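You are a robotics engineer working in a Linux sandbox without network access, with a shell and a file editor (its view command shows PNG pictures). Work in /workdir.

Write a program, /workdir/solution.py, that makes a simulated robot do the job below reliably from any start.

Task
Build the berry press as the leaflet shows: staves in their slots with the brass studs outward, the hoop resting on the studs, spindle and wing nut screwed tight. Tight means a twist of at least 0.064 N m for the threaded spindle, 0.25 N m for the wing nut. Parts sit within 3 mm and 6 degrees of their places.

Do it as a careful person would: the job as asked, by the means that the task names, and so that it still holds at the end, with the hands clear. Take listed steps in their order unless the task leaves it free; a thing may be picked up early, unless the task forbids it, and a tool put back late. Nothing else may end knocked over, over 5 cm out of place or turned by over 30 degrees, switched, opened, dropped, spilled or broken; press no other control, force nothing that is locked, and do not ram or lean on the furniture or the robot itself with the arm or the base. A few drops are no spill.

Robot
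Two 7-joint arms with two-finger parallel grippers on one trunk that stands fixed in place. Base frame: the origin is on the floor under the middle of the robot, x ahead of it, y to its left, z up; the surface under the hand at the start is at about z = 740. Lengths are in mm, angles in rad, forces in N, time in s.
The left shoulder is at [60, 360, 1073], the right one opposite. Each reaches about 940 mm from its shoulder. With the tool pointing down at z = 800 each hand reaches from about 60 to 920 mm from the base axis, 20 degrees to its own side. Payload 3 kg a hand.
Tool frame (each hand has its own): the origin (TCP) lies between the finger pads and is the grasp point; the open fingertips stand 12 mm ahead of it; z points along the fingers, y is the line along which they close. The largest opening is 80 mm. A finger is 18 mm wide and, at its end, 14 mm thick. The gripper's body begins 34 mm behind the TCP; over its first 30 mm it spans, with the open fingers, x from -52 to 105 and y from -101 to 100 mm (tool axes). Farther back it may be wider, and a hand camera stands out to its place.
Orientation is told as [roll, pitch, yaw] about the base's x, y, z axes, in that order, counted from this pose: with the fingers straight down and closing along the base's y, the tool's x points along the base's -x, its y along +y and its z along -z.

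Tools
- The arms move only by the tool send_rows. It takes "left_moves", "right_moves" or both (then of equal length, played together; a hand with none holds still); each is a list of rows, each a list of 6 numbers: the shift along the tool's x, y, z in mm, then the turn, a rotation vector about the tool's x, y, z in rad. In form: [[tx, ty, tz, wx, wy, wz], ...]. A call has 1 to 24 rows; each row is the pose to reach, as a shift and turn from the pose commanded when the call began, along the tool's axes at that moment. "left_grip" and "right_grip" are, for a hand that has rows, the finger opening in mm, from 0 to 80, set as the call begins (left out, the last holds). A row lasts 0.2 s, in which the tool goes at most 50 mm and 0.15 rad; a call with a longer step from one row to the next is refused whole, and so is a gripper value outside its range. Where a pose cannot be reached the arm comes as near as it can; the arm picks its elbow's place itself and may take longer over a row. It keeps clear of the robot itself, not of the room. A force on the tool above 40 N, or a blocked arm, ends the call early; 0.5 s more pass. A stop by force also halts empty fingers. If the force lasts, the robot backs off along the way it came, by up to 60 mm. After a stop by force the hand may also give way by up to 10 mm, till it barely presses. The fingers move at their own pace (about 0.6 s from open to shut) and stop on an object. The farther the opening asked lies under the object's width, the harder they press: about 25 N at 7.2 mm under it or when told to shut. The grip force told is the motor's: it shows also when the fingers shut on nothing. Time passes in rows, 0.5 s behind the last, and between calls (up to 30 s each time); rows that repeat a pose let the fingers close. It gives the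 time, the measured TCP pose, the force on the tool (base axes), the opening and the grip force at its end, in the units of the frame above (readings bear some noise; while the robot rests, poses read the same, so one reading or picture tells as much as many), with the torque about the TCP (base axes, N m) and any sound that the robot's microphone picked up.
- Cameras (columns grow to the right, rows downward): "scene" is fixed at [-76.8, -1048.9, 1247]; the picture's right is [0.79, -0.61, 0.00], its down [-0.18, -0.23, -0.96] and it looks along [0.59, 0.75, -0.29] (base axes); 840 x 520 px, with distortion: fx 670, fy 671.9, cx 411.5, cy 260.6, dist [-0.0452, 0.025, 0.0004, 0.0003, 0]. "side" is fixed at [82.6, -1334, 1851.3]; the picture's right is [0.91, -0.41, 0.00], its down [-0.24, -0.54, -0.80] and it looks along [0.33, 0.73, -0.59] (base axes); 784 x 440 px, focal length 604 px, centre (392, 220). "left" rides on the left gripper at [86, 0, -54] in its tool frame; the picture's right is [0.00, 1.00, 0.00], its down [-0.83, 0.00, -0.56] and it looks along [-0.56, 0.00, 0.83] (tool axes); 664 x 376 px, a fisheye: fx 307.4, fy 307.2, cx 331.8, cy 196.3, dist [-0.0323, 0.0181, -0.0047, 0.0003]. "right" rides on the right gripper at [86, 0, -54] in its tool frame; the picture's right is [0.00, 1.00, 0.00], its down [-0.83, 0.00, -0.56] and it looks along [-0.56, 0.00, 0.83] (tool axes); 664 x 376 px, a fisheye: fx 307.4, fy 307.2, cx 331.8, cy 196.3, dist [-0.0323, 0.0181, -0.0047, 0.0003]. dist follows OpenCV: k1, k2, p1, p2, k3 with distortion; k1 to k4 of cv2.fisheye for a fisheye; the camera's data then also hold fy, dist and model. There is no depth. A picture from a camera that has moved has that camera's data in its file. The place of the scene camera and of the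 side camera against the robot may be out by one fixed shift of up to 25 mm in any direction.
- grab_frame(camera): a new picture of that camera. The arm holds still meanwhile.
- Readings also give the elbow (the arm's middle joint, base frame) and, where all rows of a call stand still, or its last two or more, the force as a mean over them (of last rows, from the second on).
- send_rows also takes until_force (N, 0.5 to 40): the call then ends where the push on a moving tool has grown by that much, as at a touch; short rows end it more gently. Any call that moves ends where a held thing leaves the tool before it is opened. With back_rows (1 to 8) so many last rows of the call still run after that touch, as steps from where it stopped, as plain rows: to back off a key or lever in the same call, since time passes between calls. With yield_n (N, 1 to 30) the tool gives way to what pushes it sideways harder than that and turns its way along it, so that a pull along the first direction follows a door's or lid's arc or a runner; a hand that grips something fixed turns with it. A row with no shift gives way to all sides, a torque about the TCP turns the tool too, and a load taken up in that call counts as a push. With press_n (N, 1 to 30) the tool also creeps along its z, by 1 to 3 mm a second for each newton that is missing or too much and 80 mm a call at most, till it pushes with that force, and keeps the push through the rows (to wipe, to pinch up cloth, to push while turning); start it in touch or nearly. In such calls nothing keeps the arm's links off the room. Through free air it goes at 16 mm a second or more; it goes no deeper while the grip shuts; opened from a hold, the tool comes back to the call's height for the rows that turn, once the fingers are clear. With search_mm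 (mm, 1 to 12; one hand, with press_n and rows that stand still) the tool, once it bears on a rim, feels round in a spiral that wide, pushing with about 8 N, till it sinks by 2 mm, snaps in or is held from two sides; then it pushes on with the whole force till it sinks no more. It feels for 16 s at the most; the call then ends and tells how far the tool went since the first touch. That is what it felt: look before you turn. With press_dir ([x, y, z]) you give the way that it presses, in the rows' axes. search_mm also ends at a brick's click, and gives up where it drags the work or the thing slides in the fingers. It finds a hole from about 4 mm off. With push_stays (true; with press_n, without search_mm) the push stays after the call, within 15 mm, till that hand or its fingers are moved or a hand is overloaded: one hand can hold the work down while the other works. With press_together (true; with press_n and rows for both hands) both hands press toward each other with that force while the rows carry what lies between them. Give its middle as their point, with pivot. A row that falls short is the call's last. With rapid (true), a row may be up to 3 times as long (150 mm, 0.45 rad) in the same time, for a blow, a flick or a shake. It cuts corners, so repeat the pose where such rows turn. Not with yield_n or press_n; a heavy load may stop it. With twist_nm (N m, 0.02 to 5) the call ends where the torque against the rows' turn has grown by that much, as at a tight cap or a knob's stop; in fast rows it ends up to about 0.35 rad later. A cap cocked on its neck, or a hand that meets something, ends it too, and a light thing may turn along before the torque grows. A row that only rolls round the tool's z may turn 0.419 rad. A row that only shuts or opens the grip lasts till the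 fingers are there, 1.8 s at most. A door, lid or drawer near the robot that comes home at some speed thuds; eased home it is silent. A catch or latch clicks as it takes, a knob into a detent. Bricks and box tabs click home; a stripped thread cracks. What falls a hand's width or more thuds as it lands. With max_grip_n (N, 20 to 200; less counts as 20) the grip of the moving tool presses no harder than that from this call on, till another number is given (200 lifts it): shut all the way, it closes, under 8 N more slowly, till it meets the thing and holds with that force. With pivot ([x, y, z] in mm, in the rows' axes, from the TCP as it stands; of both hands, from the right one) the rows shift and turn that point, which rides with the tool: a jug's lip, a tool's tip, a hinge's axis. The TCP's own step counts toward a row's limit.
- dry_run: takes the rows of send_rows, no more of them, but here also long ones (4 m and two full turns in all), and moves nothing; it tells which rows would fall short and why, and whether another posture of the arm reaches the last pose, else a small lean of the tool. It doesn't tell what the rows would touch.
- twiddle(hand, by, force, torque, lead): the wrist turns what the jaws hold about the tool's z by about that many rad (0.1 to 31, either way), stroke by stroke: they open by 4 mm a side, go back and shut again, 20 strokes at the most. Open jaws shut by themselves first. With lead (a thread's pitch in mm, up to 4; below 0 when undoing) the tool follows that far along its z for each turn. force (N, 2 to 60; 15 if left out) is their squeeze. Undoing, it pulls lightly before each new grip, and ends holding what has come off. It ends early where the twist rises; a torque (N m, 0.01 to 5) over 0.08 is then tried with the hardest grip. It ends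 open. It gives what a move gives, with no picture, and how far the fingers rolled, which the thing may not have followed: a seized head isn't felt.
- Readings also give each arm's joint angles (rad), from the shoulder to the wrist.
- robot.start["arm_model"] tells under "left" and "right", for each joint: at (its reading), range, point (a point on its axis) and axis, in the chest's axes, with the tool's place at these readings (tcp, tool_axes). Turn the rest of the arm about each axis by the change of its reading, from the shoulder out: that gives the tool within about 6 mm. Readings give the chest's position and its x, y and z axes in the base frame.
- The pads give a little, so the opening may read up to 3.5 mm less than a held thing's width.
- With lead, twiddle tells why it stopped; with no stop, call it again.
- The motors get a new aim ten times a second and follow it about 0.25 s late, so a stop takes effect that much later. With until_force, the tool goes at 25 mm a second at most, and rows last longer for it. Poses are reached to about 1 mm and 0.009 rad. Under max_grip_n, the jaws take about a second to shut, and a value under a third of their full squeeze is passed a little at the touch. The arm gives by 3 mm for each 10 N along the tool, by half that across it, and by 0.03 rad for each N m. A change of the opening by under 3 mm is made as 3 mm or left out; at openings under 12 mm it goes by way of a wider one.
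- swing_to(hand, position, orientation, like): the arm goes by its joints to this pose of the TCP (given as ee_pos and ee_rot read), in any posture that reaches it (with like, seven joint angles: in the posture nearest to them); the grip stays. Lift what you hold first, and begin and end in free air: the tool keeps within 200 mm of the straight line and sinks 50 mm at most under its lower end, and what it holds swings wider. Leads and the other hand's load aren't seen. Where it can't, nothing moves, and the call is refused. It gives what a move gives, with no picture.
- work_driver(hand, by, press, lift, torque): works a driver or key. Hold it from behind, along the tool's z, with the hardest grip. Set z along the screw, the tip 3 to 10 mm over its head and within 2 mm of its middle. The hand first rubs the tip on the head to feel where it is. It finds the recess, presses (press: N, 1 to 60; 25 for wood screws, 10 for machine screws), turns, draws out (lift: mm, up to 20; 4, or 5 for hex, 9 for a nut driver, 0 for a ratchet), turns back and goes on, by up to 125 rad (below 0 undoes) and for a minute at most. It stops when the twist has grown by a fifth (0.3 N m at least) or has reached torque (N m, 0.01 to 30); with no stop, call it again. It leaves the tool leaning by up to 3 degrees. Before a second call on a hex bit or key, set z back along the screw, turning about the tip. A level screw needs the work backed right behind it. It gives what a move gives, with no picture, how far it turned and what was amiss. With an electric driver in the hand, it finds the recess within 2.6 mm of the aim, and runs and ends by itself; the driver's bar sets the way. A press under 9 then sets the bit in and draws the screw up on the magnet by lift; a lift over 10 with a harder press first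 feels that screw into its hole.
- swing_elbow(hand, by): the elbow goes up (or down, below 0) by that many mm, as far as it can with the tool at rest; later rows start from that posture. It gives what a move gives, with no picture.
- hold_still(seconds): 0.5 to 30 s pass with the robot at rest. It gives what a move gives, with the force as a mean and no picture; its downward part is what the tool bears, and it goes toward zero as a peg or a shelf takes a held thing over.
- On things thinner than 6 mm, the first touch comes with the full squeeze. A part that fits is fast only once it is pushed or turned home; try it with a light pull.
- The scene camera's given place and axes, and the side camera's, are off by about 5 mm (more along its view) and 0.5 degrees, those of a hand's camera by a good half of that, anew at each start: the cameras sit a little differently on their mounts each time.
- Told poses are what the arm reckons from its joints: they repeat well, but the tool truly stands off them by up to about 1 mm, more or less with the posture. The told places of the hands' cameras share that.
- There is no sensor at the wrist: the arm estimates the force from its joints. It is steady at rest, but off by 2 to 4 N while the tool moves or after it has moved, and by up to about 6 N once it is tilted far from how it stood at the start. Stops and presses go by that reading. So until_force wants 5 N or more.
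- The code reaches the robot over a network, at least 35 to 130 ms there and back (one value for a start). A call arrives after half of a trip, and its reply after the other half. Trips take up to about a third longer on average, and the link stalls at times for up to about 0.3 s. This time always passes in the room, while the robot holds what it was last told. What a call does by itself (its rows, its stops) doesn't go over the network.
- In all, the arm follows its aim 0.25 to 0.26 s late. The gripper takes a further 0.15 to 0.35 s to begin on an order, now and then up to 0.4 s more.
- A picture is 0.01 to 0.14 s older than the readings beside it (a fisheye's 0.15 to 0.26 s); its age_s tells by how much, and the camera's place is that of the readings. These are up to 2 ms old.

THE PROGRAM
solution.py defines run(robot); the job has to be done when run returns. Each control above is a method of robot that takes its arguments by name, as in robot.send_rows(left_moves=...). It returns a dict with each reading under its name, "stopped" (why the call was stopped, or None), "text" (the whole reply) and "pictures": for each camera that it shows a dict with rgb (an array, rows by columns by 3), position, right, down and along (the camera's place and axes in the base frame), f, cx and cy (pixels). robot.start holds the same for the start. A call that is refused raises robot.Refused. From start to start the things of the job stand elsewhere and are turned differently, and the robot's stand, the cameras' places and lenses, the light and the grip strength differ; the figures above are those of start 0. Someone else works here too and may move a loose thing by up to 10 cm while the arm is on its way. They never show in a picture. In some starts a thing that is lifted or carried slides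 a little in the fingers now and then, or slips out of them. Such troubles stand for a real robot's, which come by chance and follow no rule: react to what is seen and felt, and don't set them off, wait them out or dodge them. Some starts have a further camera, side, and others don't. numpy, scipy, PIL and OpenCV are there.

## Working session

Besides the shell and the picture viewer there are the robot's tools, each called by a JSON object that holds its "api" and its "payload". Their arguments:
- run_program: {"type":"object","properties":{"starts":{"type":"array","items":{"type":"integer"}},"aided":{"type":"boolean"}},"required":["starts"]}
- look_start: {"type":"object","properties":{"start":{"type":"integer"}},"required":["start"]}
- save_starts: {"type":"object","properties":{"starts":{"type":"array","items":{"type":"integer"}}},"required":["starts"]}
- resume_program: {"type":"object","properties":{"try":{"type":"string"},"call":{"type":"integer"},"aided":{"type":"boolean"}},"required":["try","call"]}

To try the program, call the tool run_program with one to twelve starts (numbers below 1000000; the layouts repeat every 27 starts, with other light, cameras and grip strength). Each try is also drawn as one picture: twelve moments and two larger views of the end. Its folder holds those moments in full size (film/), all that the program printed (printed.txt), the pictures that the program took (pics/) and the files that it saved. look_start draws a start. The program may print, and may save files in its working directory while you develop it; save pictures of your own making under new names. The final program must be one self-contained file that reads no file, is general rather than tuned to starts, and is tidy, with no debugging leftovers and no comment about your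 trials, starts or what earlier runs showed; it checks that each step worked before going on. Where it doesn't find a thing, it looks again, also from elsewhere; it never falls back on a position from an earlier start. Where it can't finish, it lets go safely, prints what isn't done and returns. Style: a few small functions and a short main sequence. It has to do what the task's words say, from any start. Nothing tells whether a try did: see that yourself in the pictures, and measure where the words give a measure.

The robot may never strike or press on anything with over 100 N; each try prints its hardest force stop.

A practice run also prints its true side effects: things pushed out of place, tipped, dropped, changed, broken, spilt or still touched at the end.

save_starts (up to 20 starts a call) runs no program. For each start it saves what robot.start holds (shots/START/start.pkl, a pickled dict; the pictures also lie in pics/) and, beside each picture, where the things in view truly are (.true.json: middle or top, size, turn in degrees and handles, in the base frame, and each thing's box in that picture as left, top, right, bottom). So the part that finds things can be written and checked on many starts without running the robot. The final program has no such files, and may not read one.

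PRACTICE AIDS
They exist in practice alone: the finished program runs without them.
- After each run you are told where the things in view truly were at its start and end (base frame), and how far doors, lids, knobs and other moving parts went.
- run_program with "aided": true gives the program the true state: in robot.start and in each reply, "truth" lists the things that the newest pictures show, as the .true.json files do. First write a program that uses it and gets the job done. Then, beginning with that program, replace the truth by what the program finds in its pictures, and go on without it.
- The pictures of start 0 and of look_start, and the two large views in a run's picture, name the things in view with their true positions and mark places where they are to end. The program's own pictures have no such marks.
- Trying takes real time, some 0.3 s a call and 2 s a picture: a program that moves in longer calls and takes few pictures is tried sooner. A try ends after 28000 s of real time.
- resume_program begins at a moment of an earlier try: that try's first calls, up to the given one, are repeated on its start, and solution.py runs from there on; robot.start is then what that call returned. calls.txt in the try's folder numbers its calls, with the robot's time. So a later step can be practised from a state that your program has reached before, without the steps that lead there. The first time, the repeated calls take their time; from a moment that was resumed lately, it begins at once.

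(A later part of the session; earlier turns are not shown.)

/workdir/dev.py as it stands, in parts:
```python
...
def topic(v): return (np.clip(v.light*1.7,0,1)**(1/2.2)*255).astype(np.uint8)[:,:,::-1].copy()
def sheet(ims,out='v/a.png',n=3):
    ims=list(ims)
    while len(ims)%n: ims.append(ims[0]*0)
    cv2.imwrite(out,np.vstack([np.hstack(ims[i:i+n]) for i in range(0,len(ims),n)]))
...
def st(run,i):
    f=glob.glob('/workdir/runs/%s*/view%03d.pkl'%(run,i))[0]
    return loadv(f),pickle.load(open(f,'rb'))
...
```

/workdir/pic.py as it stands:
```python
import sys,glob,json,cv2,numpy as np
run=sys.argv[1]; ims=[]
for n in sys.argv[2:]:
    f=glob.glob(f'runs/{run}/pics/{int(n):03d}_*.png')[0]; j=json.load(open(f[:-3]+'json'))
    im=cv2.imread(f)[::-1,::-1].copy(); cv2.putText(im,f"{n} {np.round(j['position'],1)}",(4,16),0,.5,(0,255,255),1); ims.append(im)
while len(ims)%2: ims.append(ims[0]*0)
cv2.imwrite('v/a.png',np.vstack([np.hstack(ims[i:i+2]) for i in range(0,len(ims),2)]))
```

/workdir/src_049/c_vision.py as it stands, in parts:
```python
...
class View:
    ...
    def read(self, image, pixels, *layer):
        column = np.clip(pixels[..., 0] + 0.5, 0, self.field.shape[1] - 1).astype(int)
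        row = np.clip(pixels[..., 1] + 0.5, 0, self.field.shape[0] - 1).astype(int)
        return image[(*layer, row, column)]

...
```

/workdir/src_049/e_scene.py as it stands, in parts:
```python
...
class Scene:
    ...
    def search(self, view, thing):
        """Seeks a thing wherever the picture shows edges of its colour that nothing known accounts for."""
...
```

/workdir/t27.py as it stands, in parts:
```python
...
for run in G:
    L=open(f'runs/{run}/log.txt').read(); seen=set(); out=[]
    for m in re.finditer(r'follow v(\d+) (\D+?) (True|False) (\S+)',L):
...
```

View /workdir/v/a.png

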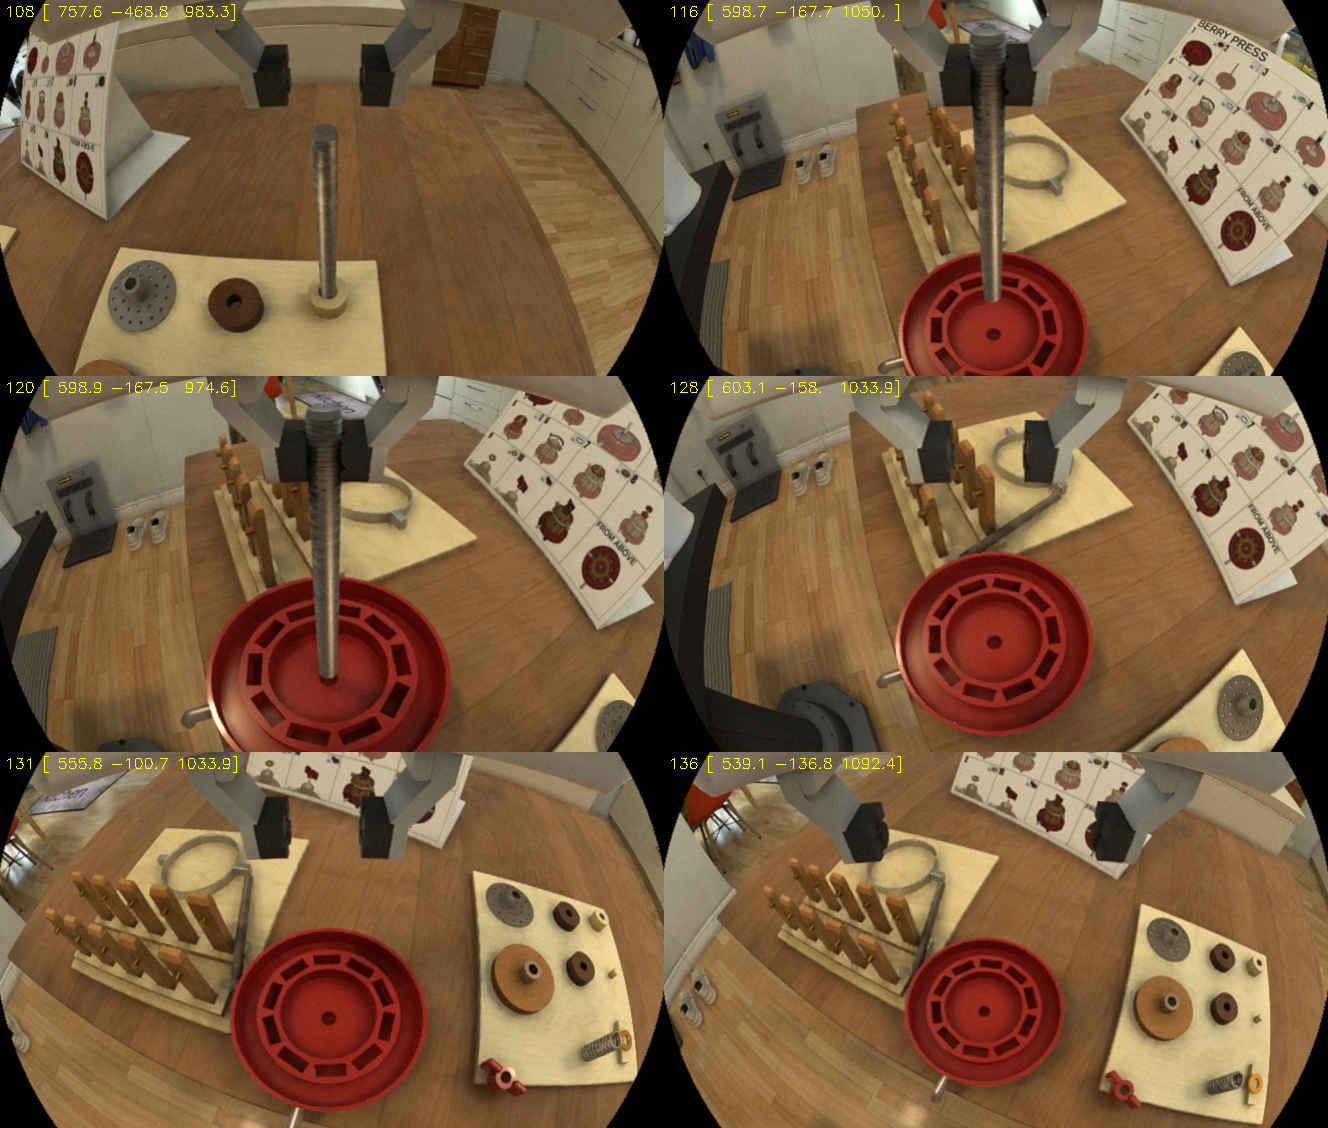

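```bash
cd /workdir; python3 - <<'E'
import glob,re
n=0
for f in sorted(glob.glob('runs/04[0-9]_*/log.txt')):
    L=open(f).read().split('\n')
    try: i=next(k for k,l in enumerate(L) if '=== spindle' in l); j=next(k for k in range(i,len(L)) if 'INSPECT' in L[k])
    except StopIteration: continue
    S=L[i:j+1]; sq=lambda s:re.sub(r' +',' ',s)
    low=[l for l in S if 'lowered' in l]; touch=[sq(l.split('touch')[1]) for l in S if 'touch' in l]; hold=[sq(l.split(' d ')[1]) for l in S if ' hold ' in l]
    print(f[5:17],sq(low[-1].split('lowered')[1]) if low else '', L[j].split('INSPECT')[1][4:],touch[-1].split(']')[1] if touch else '-',' '.join(h.split(']')[0]+']' for h in hold))
E
diff <(sed -n '/^def lowest/,/^def inspect/p' src_047/g_work.py) <(sed -n '/^def lowest/,/^def inspect/p' src/g_work.py)
```

```text
040_start217  True height 1.5  True 0.97/0.79  [-0.8, -3.1, 1.4 [-1.3 0. -0.1] [-0.2 0. 0. ]
040_start218  True height 0.8  True 0.97/0.69  [4.4, 6.3, 0.3 [ 2.2 -0.5 -0.9] [ 0.2 0.2 -0.2]
040_start221  True height 0.1  True 0.98/0.72 - [-2.2 -0.2 0.2] [ 0. -0. 0.1]
040_start222  True height 0.9  True 0.96/0.81 - [ 1.4 -0. -0.6] [ 0.2 -0. -0. ]
040_start224  True height 0.9  True 0.97/0.71 - [ 0.3 -0.3 -0.4] [0. 0. 0.]
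040_start226  True height -0.5  True 0.97/0.80 - [ 1.7 0.1 -0.1] [ 0.6 -0.1 -0.1]
040_start228  True height -0.2  True 0.98/0.74 - [ 0.1 -0.2 3.9] [0. 0.1 0.1]
040_start229  True height 1.3  True 0.97/0.80 - [ 0.6 0.3 -0.5] [ 0. -0.1 -0.1]
040_start231  True height 1.2  False 0.97/0.79 - [ 0.2 -0.2 -0.2] [ 0.2 -0. -0. ]
040_start233  True height 0.6  True 0.94/0.70 - [ 0.9 -0.1 -0.3] [ 0. 0.1 -0. ]
040_start236  True height 0.8  True 0.95/0.79 - [ 1.6 0.1 -0.9] [ 0.1 -0. 0. ]
040_start240  True height -0.1  False 0.97/0.23 - [5.1 0.4 7.9] [8.8 0. 6.7] [-0.2 -0.1 0.2]
043_start217  True height 0.3  True 0.96/0.81  [0.2, 1.3, -0.8 [ 1. -0.2 -0.5] [0. 0. 0.]
043_start222  True height -0.6  True 0.97/0.66  [2.8, 4.2, -1.3 [1.4 0.2 0.3] [-0. -0.1 0. ]
043_start223  True height 1.1  True 0.97/0.78 - [ 2.4 -0.1 -0.6] [ 0.2 0.1 -0. ]
043_start240  True height 0.4  True 0.96/0.67 - [ 2.3 -0.7 -1.4] [ 0.2 0.2 -0.2]
043_start241  True height 0.9  True 0.96/0.70  [5.2, 2.2, -4.4 [ 1.8 -0.1 -1. ] [0.1 0. 0.1]
043_start242  True height 1.2  True 0.97/0.79  [2.1, -2.1, -1.7 [ 0.1 -0. -0.1] [ 0.2 -0. 0. ]
043_start243  True height 1.1  True 0.97/0.69  [3.4, 7.2, -2.4 [ 1.9 -0.5 -1.2] [ 0.4 0.1 -0.2]
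043_start244  True height 1.3  True 0.97/0.85  [1.4, 0.7, -2.8 [ 0.4 0.1 -0.6] [-0.1 -0.1 0.1]
043_start245  True height 1.1  True 0.97/0.78 - [ 1.2 0.2 -0.2] [ 0.1 -0.1 -0.1]
043_start246  True height 0.7  True 0.95/0.79  [4.6, 6.1, -1.5 [ 2.5 -0.1 -1.3] [ 0.2 0. -0.1]
043_start247  True height 1.0  True 0.96/0.77 - [ 0.9 -0. 0.1] [ 0.1 0. -0. ]
044_start250  True height 1.0  True 0.97/0.69 - [ 0.7 0. -1. ] [ 1.7 -0.1 -0.3]
044_start251  True height -0.2  True 0.98/0.74 - [ 0.2 -0.2 3.9] [0. 0.1 0.1]
044_start252  True height 0.8  True 0.97/0.77 - [ 2.1 -0.3 -1. ] [ 0.2 0.2 -0.1]
044_start253  True height -0.2  True 0.96/0.81 - [ 1.1 -0.4 5.4] [ 0.1 0.2 -0.1]
044_start254  True height -0.2  True 0.97/0.72 - [1.5 0. 4.5] [-0. -0. 0.]
044_start255  True height 0.4  True 0.97/0.74 - [ 1.7 -0.5 -1.1] [ 0.4 0.2 -0.2]
044_start256  True height 44.6  True 0.96/0.81 - [ 1.6 -0. 6. ]
044_start257  True height 0.6  True 0.97/0.76  [7.4, 5.8, -2.0 [ 2.5 0.4 -1.1] [ 0.5 -0.2 -0.4]
044_start258  True height 0.3  True 0.96/0.75  [3.0, 2.1, -0.5 [ 2.2 -0.6 -1.2] [ 0.2 0.2 -0.2]
044_start259  True height 0.8  True 0.96/0.75 - [-4. -0.8 -1.1] [-0.1 0.5 0. ]
044_start260  True height -0.1  True 0.97/0.81 - [1.2 0.3 5.5] [-0.1 -0.1 -0.1]
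044_start261  True height 0.7  True 0.96/0.75 - [ 1.3 -0.1 -0.4] [-0.6 0.1 -0.2]
045_start217  True height 0.5  True 0.97/0.77  [-1.9, -1.6, -0.3 [ 1.2 0. -0. ] [-0.1 -0.1 0. ]
045_start218  True height -0.1  True 0.97/0.65 - [ 0.7 -0.2 -0.9] [1.2 0.1 4.6]
045_start243  True height -0.1  True 0.97/0.71 - [0.7 0. 5.7] [-0. 0. 0.]
045_start250  True height 1.6  True 0.98/0.62 - [ 1.5 -0.2 4. ] [-0. 0.1 0. ]
045_start251  True height 1.3  True 0.98/0.75 - [ 1.2 -0.2 -0.8] [ 0.3 -0.1 -0.1]
045_start252  True height 0.4  True 0.97/0.66 - [ 2. 0.1 -0.1] [-0.3 -0. 1.8]
045_start253  True height 0.1  True 0.96/0.77 - [ 0.9 -0.5 6.9] [ 0.2 0.2 -0.1]
045_start254  True height 0.8  True 0.97/0.79  [4.7, 4.4, -3.6 [ 0.6 0.4 -0.5] [ 2.2 -0.1 -0.4]
045_start255  True height -0.3  True 0.99/0.86 - [ 1.1 -0.7 4.2] [ 0.1 0.2 -0.1]
045_start257  True height 0.7  True 0.97/0.70 - [ 2.1 -0.5 1.8] [ 0.3 0.1 -0.1]
045_start258  True height 0.3  True 0.97/0.68 - [ 1.4 -0. -0.1] [-0.3 0. 1.6]
045_start261  True height 0.5  True 0.95/0.81 - [ 4.8 -0.9 0. ] [ 0. -0.1 -0.2]
047_start262  True height 0.4  True 0.95/0.79 - [1.6 0. 0.4] [-0.4 0. 3.4]
047_start268  True height 1.5  True 0.98/0.67  [2.3, 1.0, -1.7 [ 1.6 -0.2 -1.2] [ 0.2 0. -0.1]
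047_start271  True height 1.0  True 0.96/0.70 - [ 0.4 -0.1 -0. ] [ 0.1 -0. 0. ]
047_start272  True height 0.9  True 0.95/0.75  [3.7, 6.2, -2.7 [ 1.7 0.2 -1. ] [ 0.2 -0. -0.2]
047_start274  True height -0.7  True 0.97/0.80 - [-0.4 0.1 0.2] [1.7 0.1 6.6] [-0. -0.1 -0.2]
047_start275  True height 1.1  True 0.97/0.77  [-2.3, -0.3, -0.4 [ 1.9 -0.1 -1.4] [ 3. 0.1 11.6] [-0.1 -1.9 0.3]
047_start276  True height -0.7  True 0.97/0.69 - [ 1.1 -0.2 0.1] [ 1.6 0. -0.3]
047_start277  True height -0.1  True 0.96/0.67 - [1.3 0.1 3.5] [-0. 0. 0.]
047_start278  True height 0.5  True 0.96/0.66 - [ 1.8 -0.4 -0.7] [ 0.2 0. -0.1]
047_start279  True height 0.7  True 0.97/0.73 - [ 1.4 0.1 -0.9] [ 0.4 -0.1 -0.1]
047_start280  True height 0.7  True 0.95/0.76 - [ 1.4 -0.2 5.3] [-0. 0.1 -0.1]
047_start281  True height 1.0  True 0.95/0.78  [1.1, 1.8, -2.4 [ 1.7 -0.1 -0.6] [ 0.1 0. -0.1]
44c44
<         if probe(hand, aside @ tool_at(seat.entry + 4), seat.entry + 4 - lowest(scene, hand, tool_at, seat.entry)):
---
>         if probe(hand, aside @ tool_at(seat.entry + 4), seat.entry + 4 - lowest(scene, hand, tool_at, max(0, seat.entry - SINK))):
```

```bash
cd /workdir; cp solution.py final_049.py; cat > solution.py <<'E'
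def run(robot):
    print(robot.start["text"][:900])
    r = robot.hold_still(seconds=0.5); print(r["right_ee_pos"], r["right_ee_rot"], r["right_force"], r["right_torque"], r["right_width"])
    robot.grab_frame(camera="right")
    r = robot.send_rows(right_moves=[[0]*6], right_grip=26); print(r["text"][:700])
    robot.grab_frame(camera="right")
    robot.hold_still(seconds=1)
    robot.grab_frame(camera="right")
E
```

```text
(no output)
```

{"api": "resume_program", "payload": {"try": "049_start285", "call": 115}}

```text
start 285: the program ran to its end; ended at 220 s after 6 calls; force stops 1, the hardest at 40 N; side effects: none; picture: runs/050_start285/film.png
truly, at the start (base frame, mm): berry press pan middle [817.0, -39.0, 767.0], turned -93.0 degrees; oak stave middle [614.0, 319.0, 800.0], turned -90.0 degrees; oak stave middle [614.0, 267.0, 800.0], turned -90.0 degrees; oak stave middle [614.0, 215.0, 800.0], turned -90.0 degrees; oak stave middle [614.0, 163.0, 800.0], turned -90.0 degrees; oak stave middle [614.0, 111.0, 800.0], turned -90.0 degrees; oak stave middle [674.0, 319.0, 800.0], turned -90.0 degrees; oak stave middle [674.0, 267.0, 800.0], turned -90.0 degrees; oak stave middle [674.0, 215.0, 800.0], turned -90.0 degrees; oak stave middle [674.0, 163.0, 800.0], turned -90.0 degrees; oak stave middle [674.0, 111.0, 800.0], turned -90.0 degrees; steel hoop middle [800.0, 215.0, 758.0], turned -90.0 degrees; strainer disc middle [898.0, -204.0, 759.0], turned 156.0 degrees; return spring middle [591.0, -365.0, 778.0], turned 37.0 degrees; pressure plate middle [715.0, -232.0, 765.0], turned -90.0 degrees; dark spacer middle [823.0, -474.0, 753.0], turned -99.0 degrees
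truly, at the end (base frame, mm): berry press pan middle [610.0, -18.0, 767.0], turned -97.0 degrees; oak stave middle [614.0, 319.0, 800.0], turned -90.0 degrees; oak stave middle [614.0, 267.0, 800.0], turned -90.0 degrees; oak stave middle [614.0, 215.0, 800.0], turned -90.0 degrees; oak stave middle [614.0, 163.0, 800.0], turned -90.0 degrees; oak stave middle [614.0, 111.0, 800.0], turned -90.0 degrees; oak stave middle [674.0, 319.0, 800.0], turned -90.0 degrees; oak stave middle [674.0, 267.0, 800.0], turned -90.0 degrees; oak stave middle [674.0, 215.0, 800.0], turned -90.0 degrees; oak stave middle [674.0, 163.0, 800.0], turned -90.0 degrees; oak stave middle [685.0, 111.0, 802.0], turned -90.0 degrees; steel hoop middle [800.0, 215.0, 758.0], turned -90.0 degrees; strainer disc middle [898.0, -204.0, 759.0], turned 156.0 degrees; return spring middle [591.0, -365.0, 778.0], turned 37.0 degrees; pressure plate middle [715.0, -232.0, 765.0], turned -90.0 degrees; dark spacer middle [823.0, -474.0, 753.0], turned -99.0 degrees
t: 215.4
left_ee_pos: [400.3, 550.1, 1072.7]
left_ee_rot: [-0.004, 0.002, 0.002]
left_force: [0.2, 1.0, 0.0]
left_torque: [-0.1, -0.05, 0.0]
left_width: 80.0
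left_finger_force: 0.0
left_joint angles: [-0.759, -0.499, 0.23, 2.552, 0.127, 1.084, -0.614]
left_elbow: [15.1, 290.9, 1389.0]
right_ee_pos: [626.0, -20.7, 931.2]
right_ee_rot: [0.0, -0.246, 1.441]
right_force: [-0.8, 0.7, -0.1]
right_torque: [-0.32, -0.17, -0.06]
right_width: 11.5
right_finger_force: 43.7
right_joint angles: [0.047, 0.483, 0.497, 1.899, -0.035, 0.667, -0.937]
right_elbow: [269.1, -310.9, 1319.0]
right joints allow a turn about the tool's z of: [3.316, -3.316]
chest position: [0.1, -0.2, 1073.0]
chest axes: [[1.0, 0.0, 0.0], [0.0, 1.0, 0.0], [0.0, 0.0, 1.0]]
stops so far: 1, the hardest at 40 N
[626.0, -20.7, 931.3] [0.0, -0.246, 1.441] [-0.8, 0.7, -0.1] [-0.32, -0.16, -0.07] 11.5
t: 217.8
left_ee_pos: [400.3, 550.1, 1072.7]
left_ee_rot: [-0.004, 0.002, 0.002]
left_force: [0.5, 1.0, 0.1]
left_mean force: [0.38, 0.99, 0.01]
left_torque: [-0.1, -0.02, 0.01]
left_width: 80.0
left_finger_force: 0.1
left_joint angles: [-0.759, -0.499, 0.23, 2.552, 0.127, 1.084, -0.614]
left_elbow: [15.1, 290.9, 1389.0]
right_ee_pos: [626.1, -20.7, 931.4]
right_ee_rot: [0.0, -0.246, 1.441]
right_force: [-1.0, 0.9, 0.7]
right_mean force: [-0.85, 0.77, 0.38]
right_torque: [-0.34, -0.18, -0.07]
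right_width: 25.6
right_finger_force: 0.0
right_joint angles: [0.047, 0.483, 0.497, 1.899, -0.035, 0.667, -0.937]
right_elbow: [269.1, -310.9, 1319.0]
right joints allow a turn about the tool's z of: [3
```

{"api": "resume_program", "payload": {"try": "049_start291", "call": 101}}

```text
start 291: the program ran to its end; ended at 200 s after 6 calls; force stops 0; side effects: none; picture: runs/051_start291/film.png
truly, at the start (base frame, mm): berry press pan middle [820.0, -99.0, 767.0], turned -91.0 degrees; oak stave middle [618.0, 256.0, 800.0], turned -88.0 degrees; oak stave middle [620.0, 204.0, 800.0], turned -88.0 degrees; oak stave middle [621.0, 152.0, 800.0], turned -88.0 degrees; oak stave middle [623.0, 100.0, 800.0], turned -88.0 degrees; oak stave middle [624.0, 48.0, 800.0], turned -88.0 degrees; oak stave middle [678.0, 258.0, 800.0], turned -88.0 degrees; oak stave middle [680.0, 206.0, 800.0], turned -88.0 degrees; oak stave middle [681.0, 154.0, 800.0], turned -88.0 degrees; oak stave middle [683.0, 102.0, 800.0], turned -88.0 degrees; oak stave middle [684.0, 50.0, 800.0], turned -88.0 degrees; steel hoop middle [807.0, 157.0, 758.0], turned -88.0 degrees; strainer disc middle [854.0, -287.0, 761.0], turned -88.0 degrees; return spring middle [651.0, -398.0, 778.0], turned 62.0 degrees; pressure plate middle [734.0, -292.0, 765.0], turned -88.0 degrees; dark spacer middle [857.0, -390.0, 758.0], turned -88.0 degrees
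truly, at the end (base frame, mm): berry press pan middle [622.0, -80.0, 767.0], turned -91.0 degrees; oak stave middle [618.0, 256.0, 800.0], turned -88.0 degrees; oak stave middle [620.0, 204.0, 800.0], turned -88.0 degrees; oak stave middle [621.0, 152.0, 800.0], turned -88.0 degrees; oak stave middle [623.0, 100.0, 800.0], turned -88.0 degrees; oak stave middle [624.0, 48.0, 800.0], turned -88.0 degrees; oak stave middle [678.0, 258.0, 800.0], turned -88.0 degrees; oak stave middle [680.0, 206.0, 800.0], turned -88.0 degrees; oak stave middle [681.0, 154.0, 800.0], turned -88.0 degrees; oak stave middle [683.0, 102.0, 800.0], turned -88.0 degrees; oak stave middle [675.0, 55.0, 800.0], turned -90.0 degrees; steel hoop middle [807.0, 157.0, 758.0], turned -88.0 degrees; strainer disc middle [854.0, -287.0, 761.0], turned -88.0 degrees; return spring middle [651.0, -398.0, 778.0], turned 62.0 degrees; pressure plate middle [734.0, -292.0, 765.0], turned -88.0 degrees; dark spacer middle [857.0, -390.0, 758.0], turned -88.0 degrees
t: 195.4
left_ee_pos: [399.3, 549.7, 1072.6]
left_ee_rot: [0.002, 0.004, 0.0]
left_force: [-0.6, -2.0, 0.4]
left_torque: [0.22, -0.13, 0.1]
left_width: 80.1
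left_finger_force: 0.1
left_joint angles: [-0.728, -0.499, 0.202, 2.555, 0.106, 1.08, -0.599]
left_elbow: [11.1, 294.0, 1389.1]
right_ee_pos: [637.9, -81.6, 930.6]
right_ee_rot: [0.002, -0.244, 1.15]
right_force: [0.4, -2.3, 0.6]
right_torque: [0.15, -0.06, 0.06]
right_width: 11.5
right_finger_force: 39.3
right_joint angles: [0.126, 0.391, 0.314, 2.004, 0.086, 0.586, -0.81]
right_elbow: [247.9, -311.2, 1334.9]
right joints allow a turn about the tool's z of: [3.142, -3.491]
chest position: [0.1, 0.3, 1072.9]
chest axes: [[1.0, 0.0, -0.0001], [0.0, 1.0, 0.0], [0.0001, 0.0, 1.0]]
[637.8, -81.7, 930.6] [0.002, -0.244, 1.15] [0.3, -2.3, 0.7] [0.14, -0.05, 0.06] 11.5
t: 197.8
left_ee_pos: [399.2, 549.7, 1072.7]
left_ee_rot: [0.002, 0.004, 0.0]
left_force: [-0.8, -2.1, 0.5]
left_mean force: [-0.8, -2.09, 0.41]
left_torque: [0.21, -0.14, 0.11]
left_width: 80.1
left_finger_force: 0.1
left_joint angles: [-0.728, -0.499, 0.202, 2.555, 0.106, 1.08, -0.599]
left_elbow: [11.1, 294.0, 1389.1]
right_ee_pos: [637.9, -81.7, 930.7]
right_ee_rot: [0.002, -0.244, 1.15]
right_force: [0.6, -1.6, 2.0]
right_mean force: [0.51, -2.0, 1.44]
right_torque: [0.06, 0.0, 0.07]
right_width: 25.5
right_finger_force: 0.0
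right_joint angles: [0.126, 0.391, 0.314, 2.002, 0.086, 0.586, -0.81]
right_elbow: [247.9, -311.2, 1334.9]
right joints allow a turn about the tool's z of: [3.142,
```

```bash
cd /workdir; cp final_049.py solution.py; python3 - <<'E'
from dev import *
import re
ims=[]
def crop(im,label):
    im=cv2.resize(im[:130,272:392],None,fx=2.6,fy=2.6,interpolation=cv2.INTER_CUBIC); cv2.putText(im,label,(4,325),0,.5,(0,255,255),1); return im
for run in ('047_start279','047_start278','047_start280','047_start277','047_start274','045_start243','045_start253','044_start254','045_start255','047_start262'):
    L=open(f'runs/{run}/log.txt').read().split('=== spindle')[1].split('INSPECT')[0]
    H=re.findall(r'hold v(\d+) (\S+) d (\[.*?\])',L); i=int(H[-1][0]); v,d=st(run,i); im=topic(v)
    P=[p for n,p,f in st(run,i+1)[1]['things'] if n=='spindle'][0]
    T=re.findall(r'INSPECT',L); nxt=st(run,i+1)[1]
    print(run,H)
    ims.append(crop(im[::-1,::-1].copy(),run[4:]+' %.1f'%sum(float(h[2].strip('[]').split()[2]) for h in H)))
for f in ('runs/049_start285/pics/136_right.png','runs/049_start291/pics/120_right.png'): ims.append(crop(cv2.imread(f)[::-1,::-1].copy(),f[9:17]))
sheet(ims,n=6)
E
ls runs/050_start285/pics runs/051_start291/pics
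```

```text
047_start279 [('21', '0.72/0.74/0.75', '[ 1.4  0.1 -0.9]'), ('22', '0.73/0.77/0.74', '[ 0.4 -0.1 -0.1]')]
047_start278 [('18', '0.77/0.65/0.73', '[ 1.8 -0.4 -0.7]'), ('19', '0.73/0.67/0.74', '[ 0.2  0.  -0.1]')]
047_start280 [('18', '0.67/0.75/0.80', '[ 1.4 -0.2  5.3]'), ('19', '0.74/0.74/0.69', '[-0.   0.1 -0.1]')]
047_start277 [('27', '0.59/0.72/0.75', '[1.3 0.1 3.5]'), ('28', '0.74/0.69/0.68', '[-0.  0.  0.]')]
047_start274 [('21', '0.69/0.74/0.80', '[-0.4  0.1  0.2]'), ('22', '0.64/0.77/0.81', '[1.7 0.1 6.6]'), ('23', '0.78/0.72/0.63', '[-0.  -0.1 -0.2]')]
045_start243 [('21', '0.70/0.77/0.80', '[0.7 0.  5.7]'), ('22', '0.74/0.65/0.60', '[-0.  0.  0.]')]
045_start253 [('18', '0.65/0.72/0.78', '[ 0.9 -0.5  6.9]'), ('19', '0.78/0.71/0.66', '[ 0.2  0.2 -0.1]')]
044_start254 [('18', '0.70/0.77/0.78', '[1.5 0.  4.5]'), ('19', '0.77/0.74/0.66', '[-0. -0.  0.]')]
045_start255 [('24', '0.67/0.77/0.75', '[ 1.1 -0.7  4.2]'), ('25', '0.78/0.75/0.68', '[ 0.1  0.2 -0.1]')]
047_start262 [('24', '0.71/0.69/0.82', '[1.6 0.  0.4]'), ('25', '0.72/0.80/0.62', '[-0.4  0.   3.4]')]
runs/050_start285/pics:
143_right.json
143_right.png
145_right.json
145_right.png
148_right.json
148_right.png

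runs/051_start291/pics:
127_right.json
127_right.png
129_right.json
129_right.png
131_right.json
131_right.png
```

View /workdir/v/a.png

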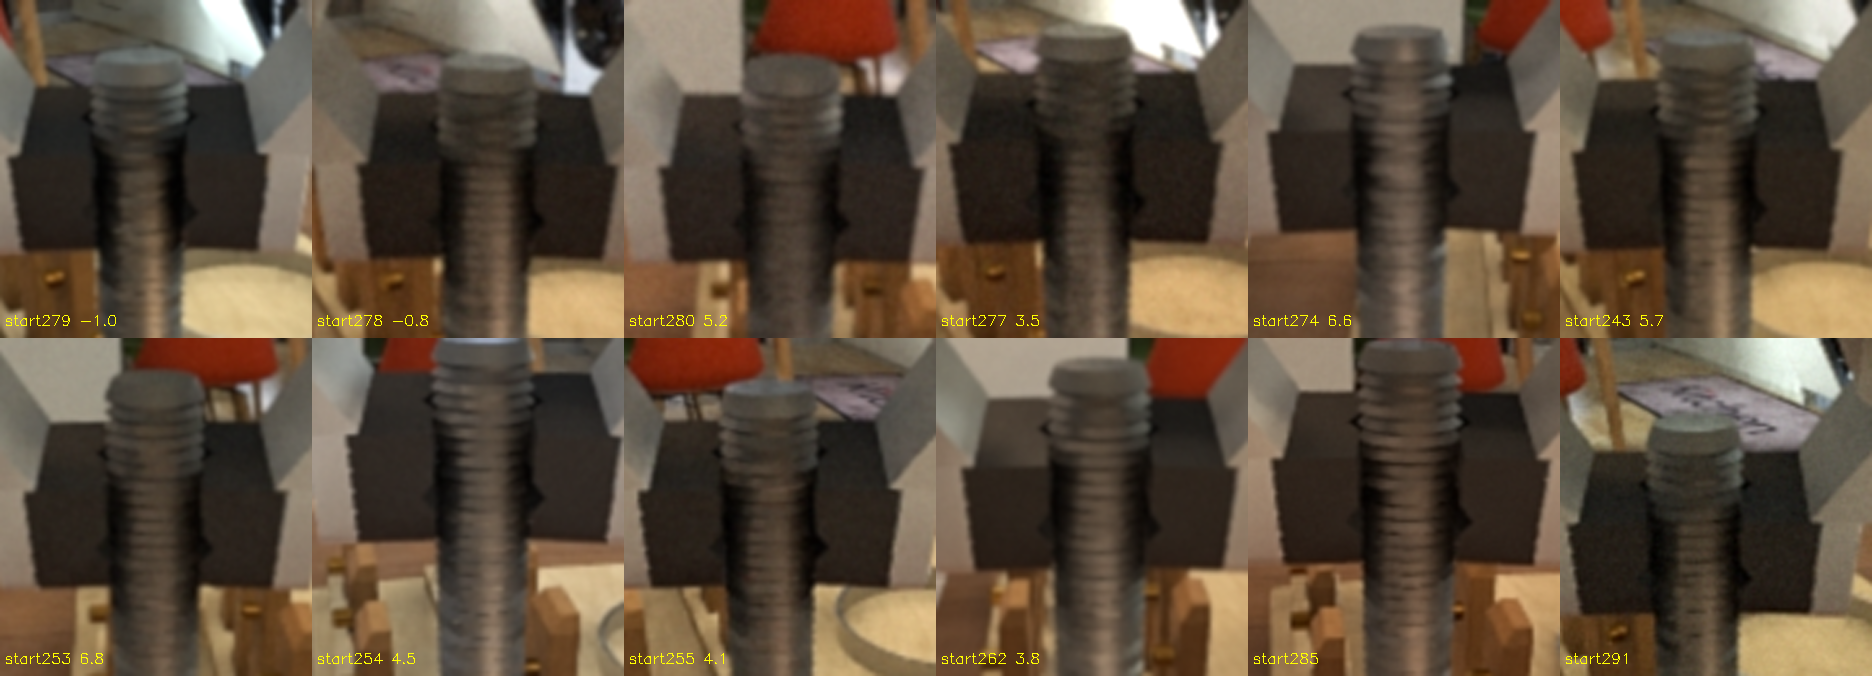

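```bash
cd /workdir; sed -n 218,281p runs/049_start291/calls.txt | awk '{printf "%s %s %s; ", $1,$2,substr($4,1,4)}'; python3 pic.py 049_start291 255 264 268 276 288 301 304 317; python3 - <<'E'
import glob,re,collections
C=collections.defaultdict(list)
for f in sorted(glob.glob('runs/04[4-7]_*/log.txt')):
    part=None
    for l in open(f):
        if '===' in l: part=l.split('=== ')[1].split(' (')[0]; C[part].append(0)
        if m:=re.search(r'hold v\d+ \S+ d \[(.*?)\]',l):
            z=float(m[1].split()[2])
            if abs(z)>2.5: C[part][-1]=z
print()
for k,v in C.items(): print(k,len(v),sum(map(bool,v)),[x for x in v if x][:25])
E
```

```text
218 451.9 send; 219 453.0 hold; 220 453.1 grab; 221 454.4 send; 222 456.8 send; 223 458.0 send; 224 459.8 send; 225 465.3 send; 226 467.3 send; 227 468.4 hold; 228 468.6 grab; 229 470.2 send; 230 474.1 send; 231 475.2 hold; 232 475.3 grab; 233 477.0 send; 234 478.4 send; 235 479.9 send; 236 481.6 send; 237 482.9 send; 238 485.3 send; 239 486.4 hold; 240 486.5 grab; 241 487.6 send; 242 489.2 send; 243 490.4 send; 244 491.8 send; 245 493.3 send; 246 539.6 twid; 247 540.4 send; 248 541.9 send; 249 543.0 hold; 250 543.1 grab; 251 544.1 send; 252 546.0 send; 253 547.2 send; 254 548.6 send; 255 550.1 send; 256 613.6 twid; 257 654.0 twid; 258 655.2 send; 259 656.6 send; 260 657.8 hold; 261 657.9 grab; 262 660.6 send; 263 661.7 hold; 264 661.9 grab; 265 662.9 send; 266 664.8 send; 267 666.0 send; 268 667.4 send; 269 668.9 send; 270 670.3 send; 271 671.7 send; 272 673.2 send; 273 676.2 twid; 274 677.5 send; 275 678.9 send; 276 680.0 hold; 277 680.1 grab; 278 682.8 send; 279 683.9 hold; 280 684.0 grab; 281 689.0 send; 
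spindle 36 15 [3.9, 5.4, 4.5, 6.0, 5.5, 4.6, 5.7, 4.0, 6.9, 4.2, 3.4, 6.6, 11.6, 3.5, 5.3]
strainer disc 36 0 []
spring 36 0 []
stave 334 17 [-3.9, 3.2, 3.3, 3.1, 2.8, -14.1, 37.9, 4.1, 5.5, -4.6, 40.9, 2.7, -3.0, -3.5, 2.9, 3.4, 4.1]
hoop 20 0 []
pressure plate 20 0 []
spacer 40 0 []
washer 20 0 []
wing nut 20 0 []
```

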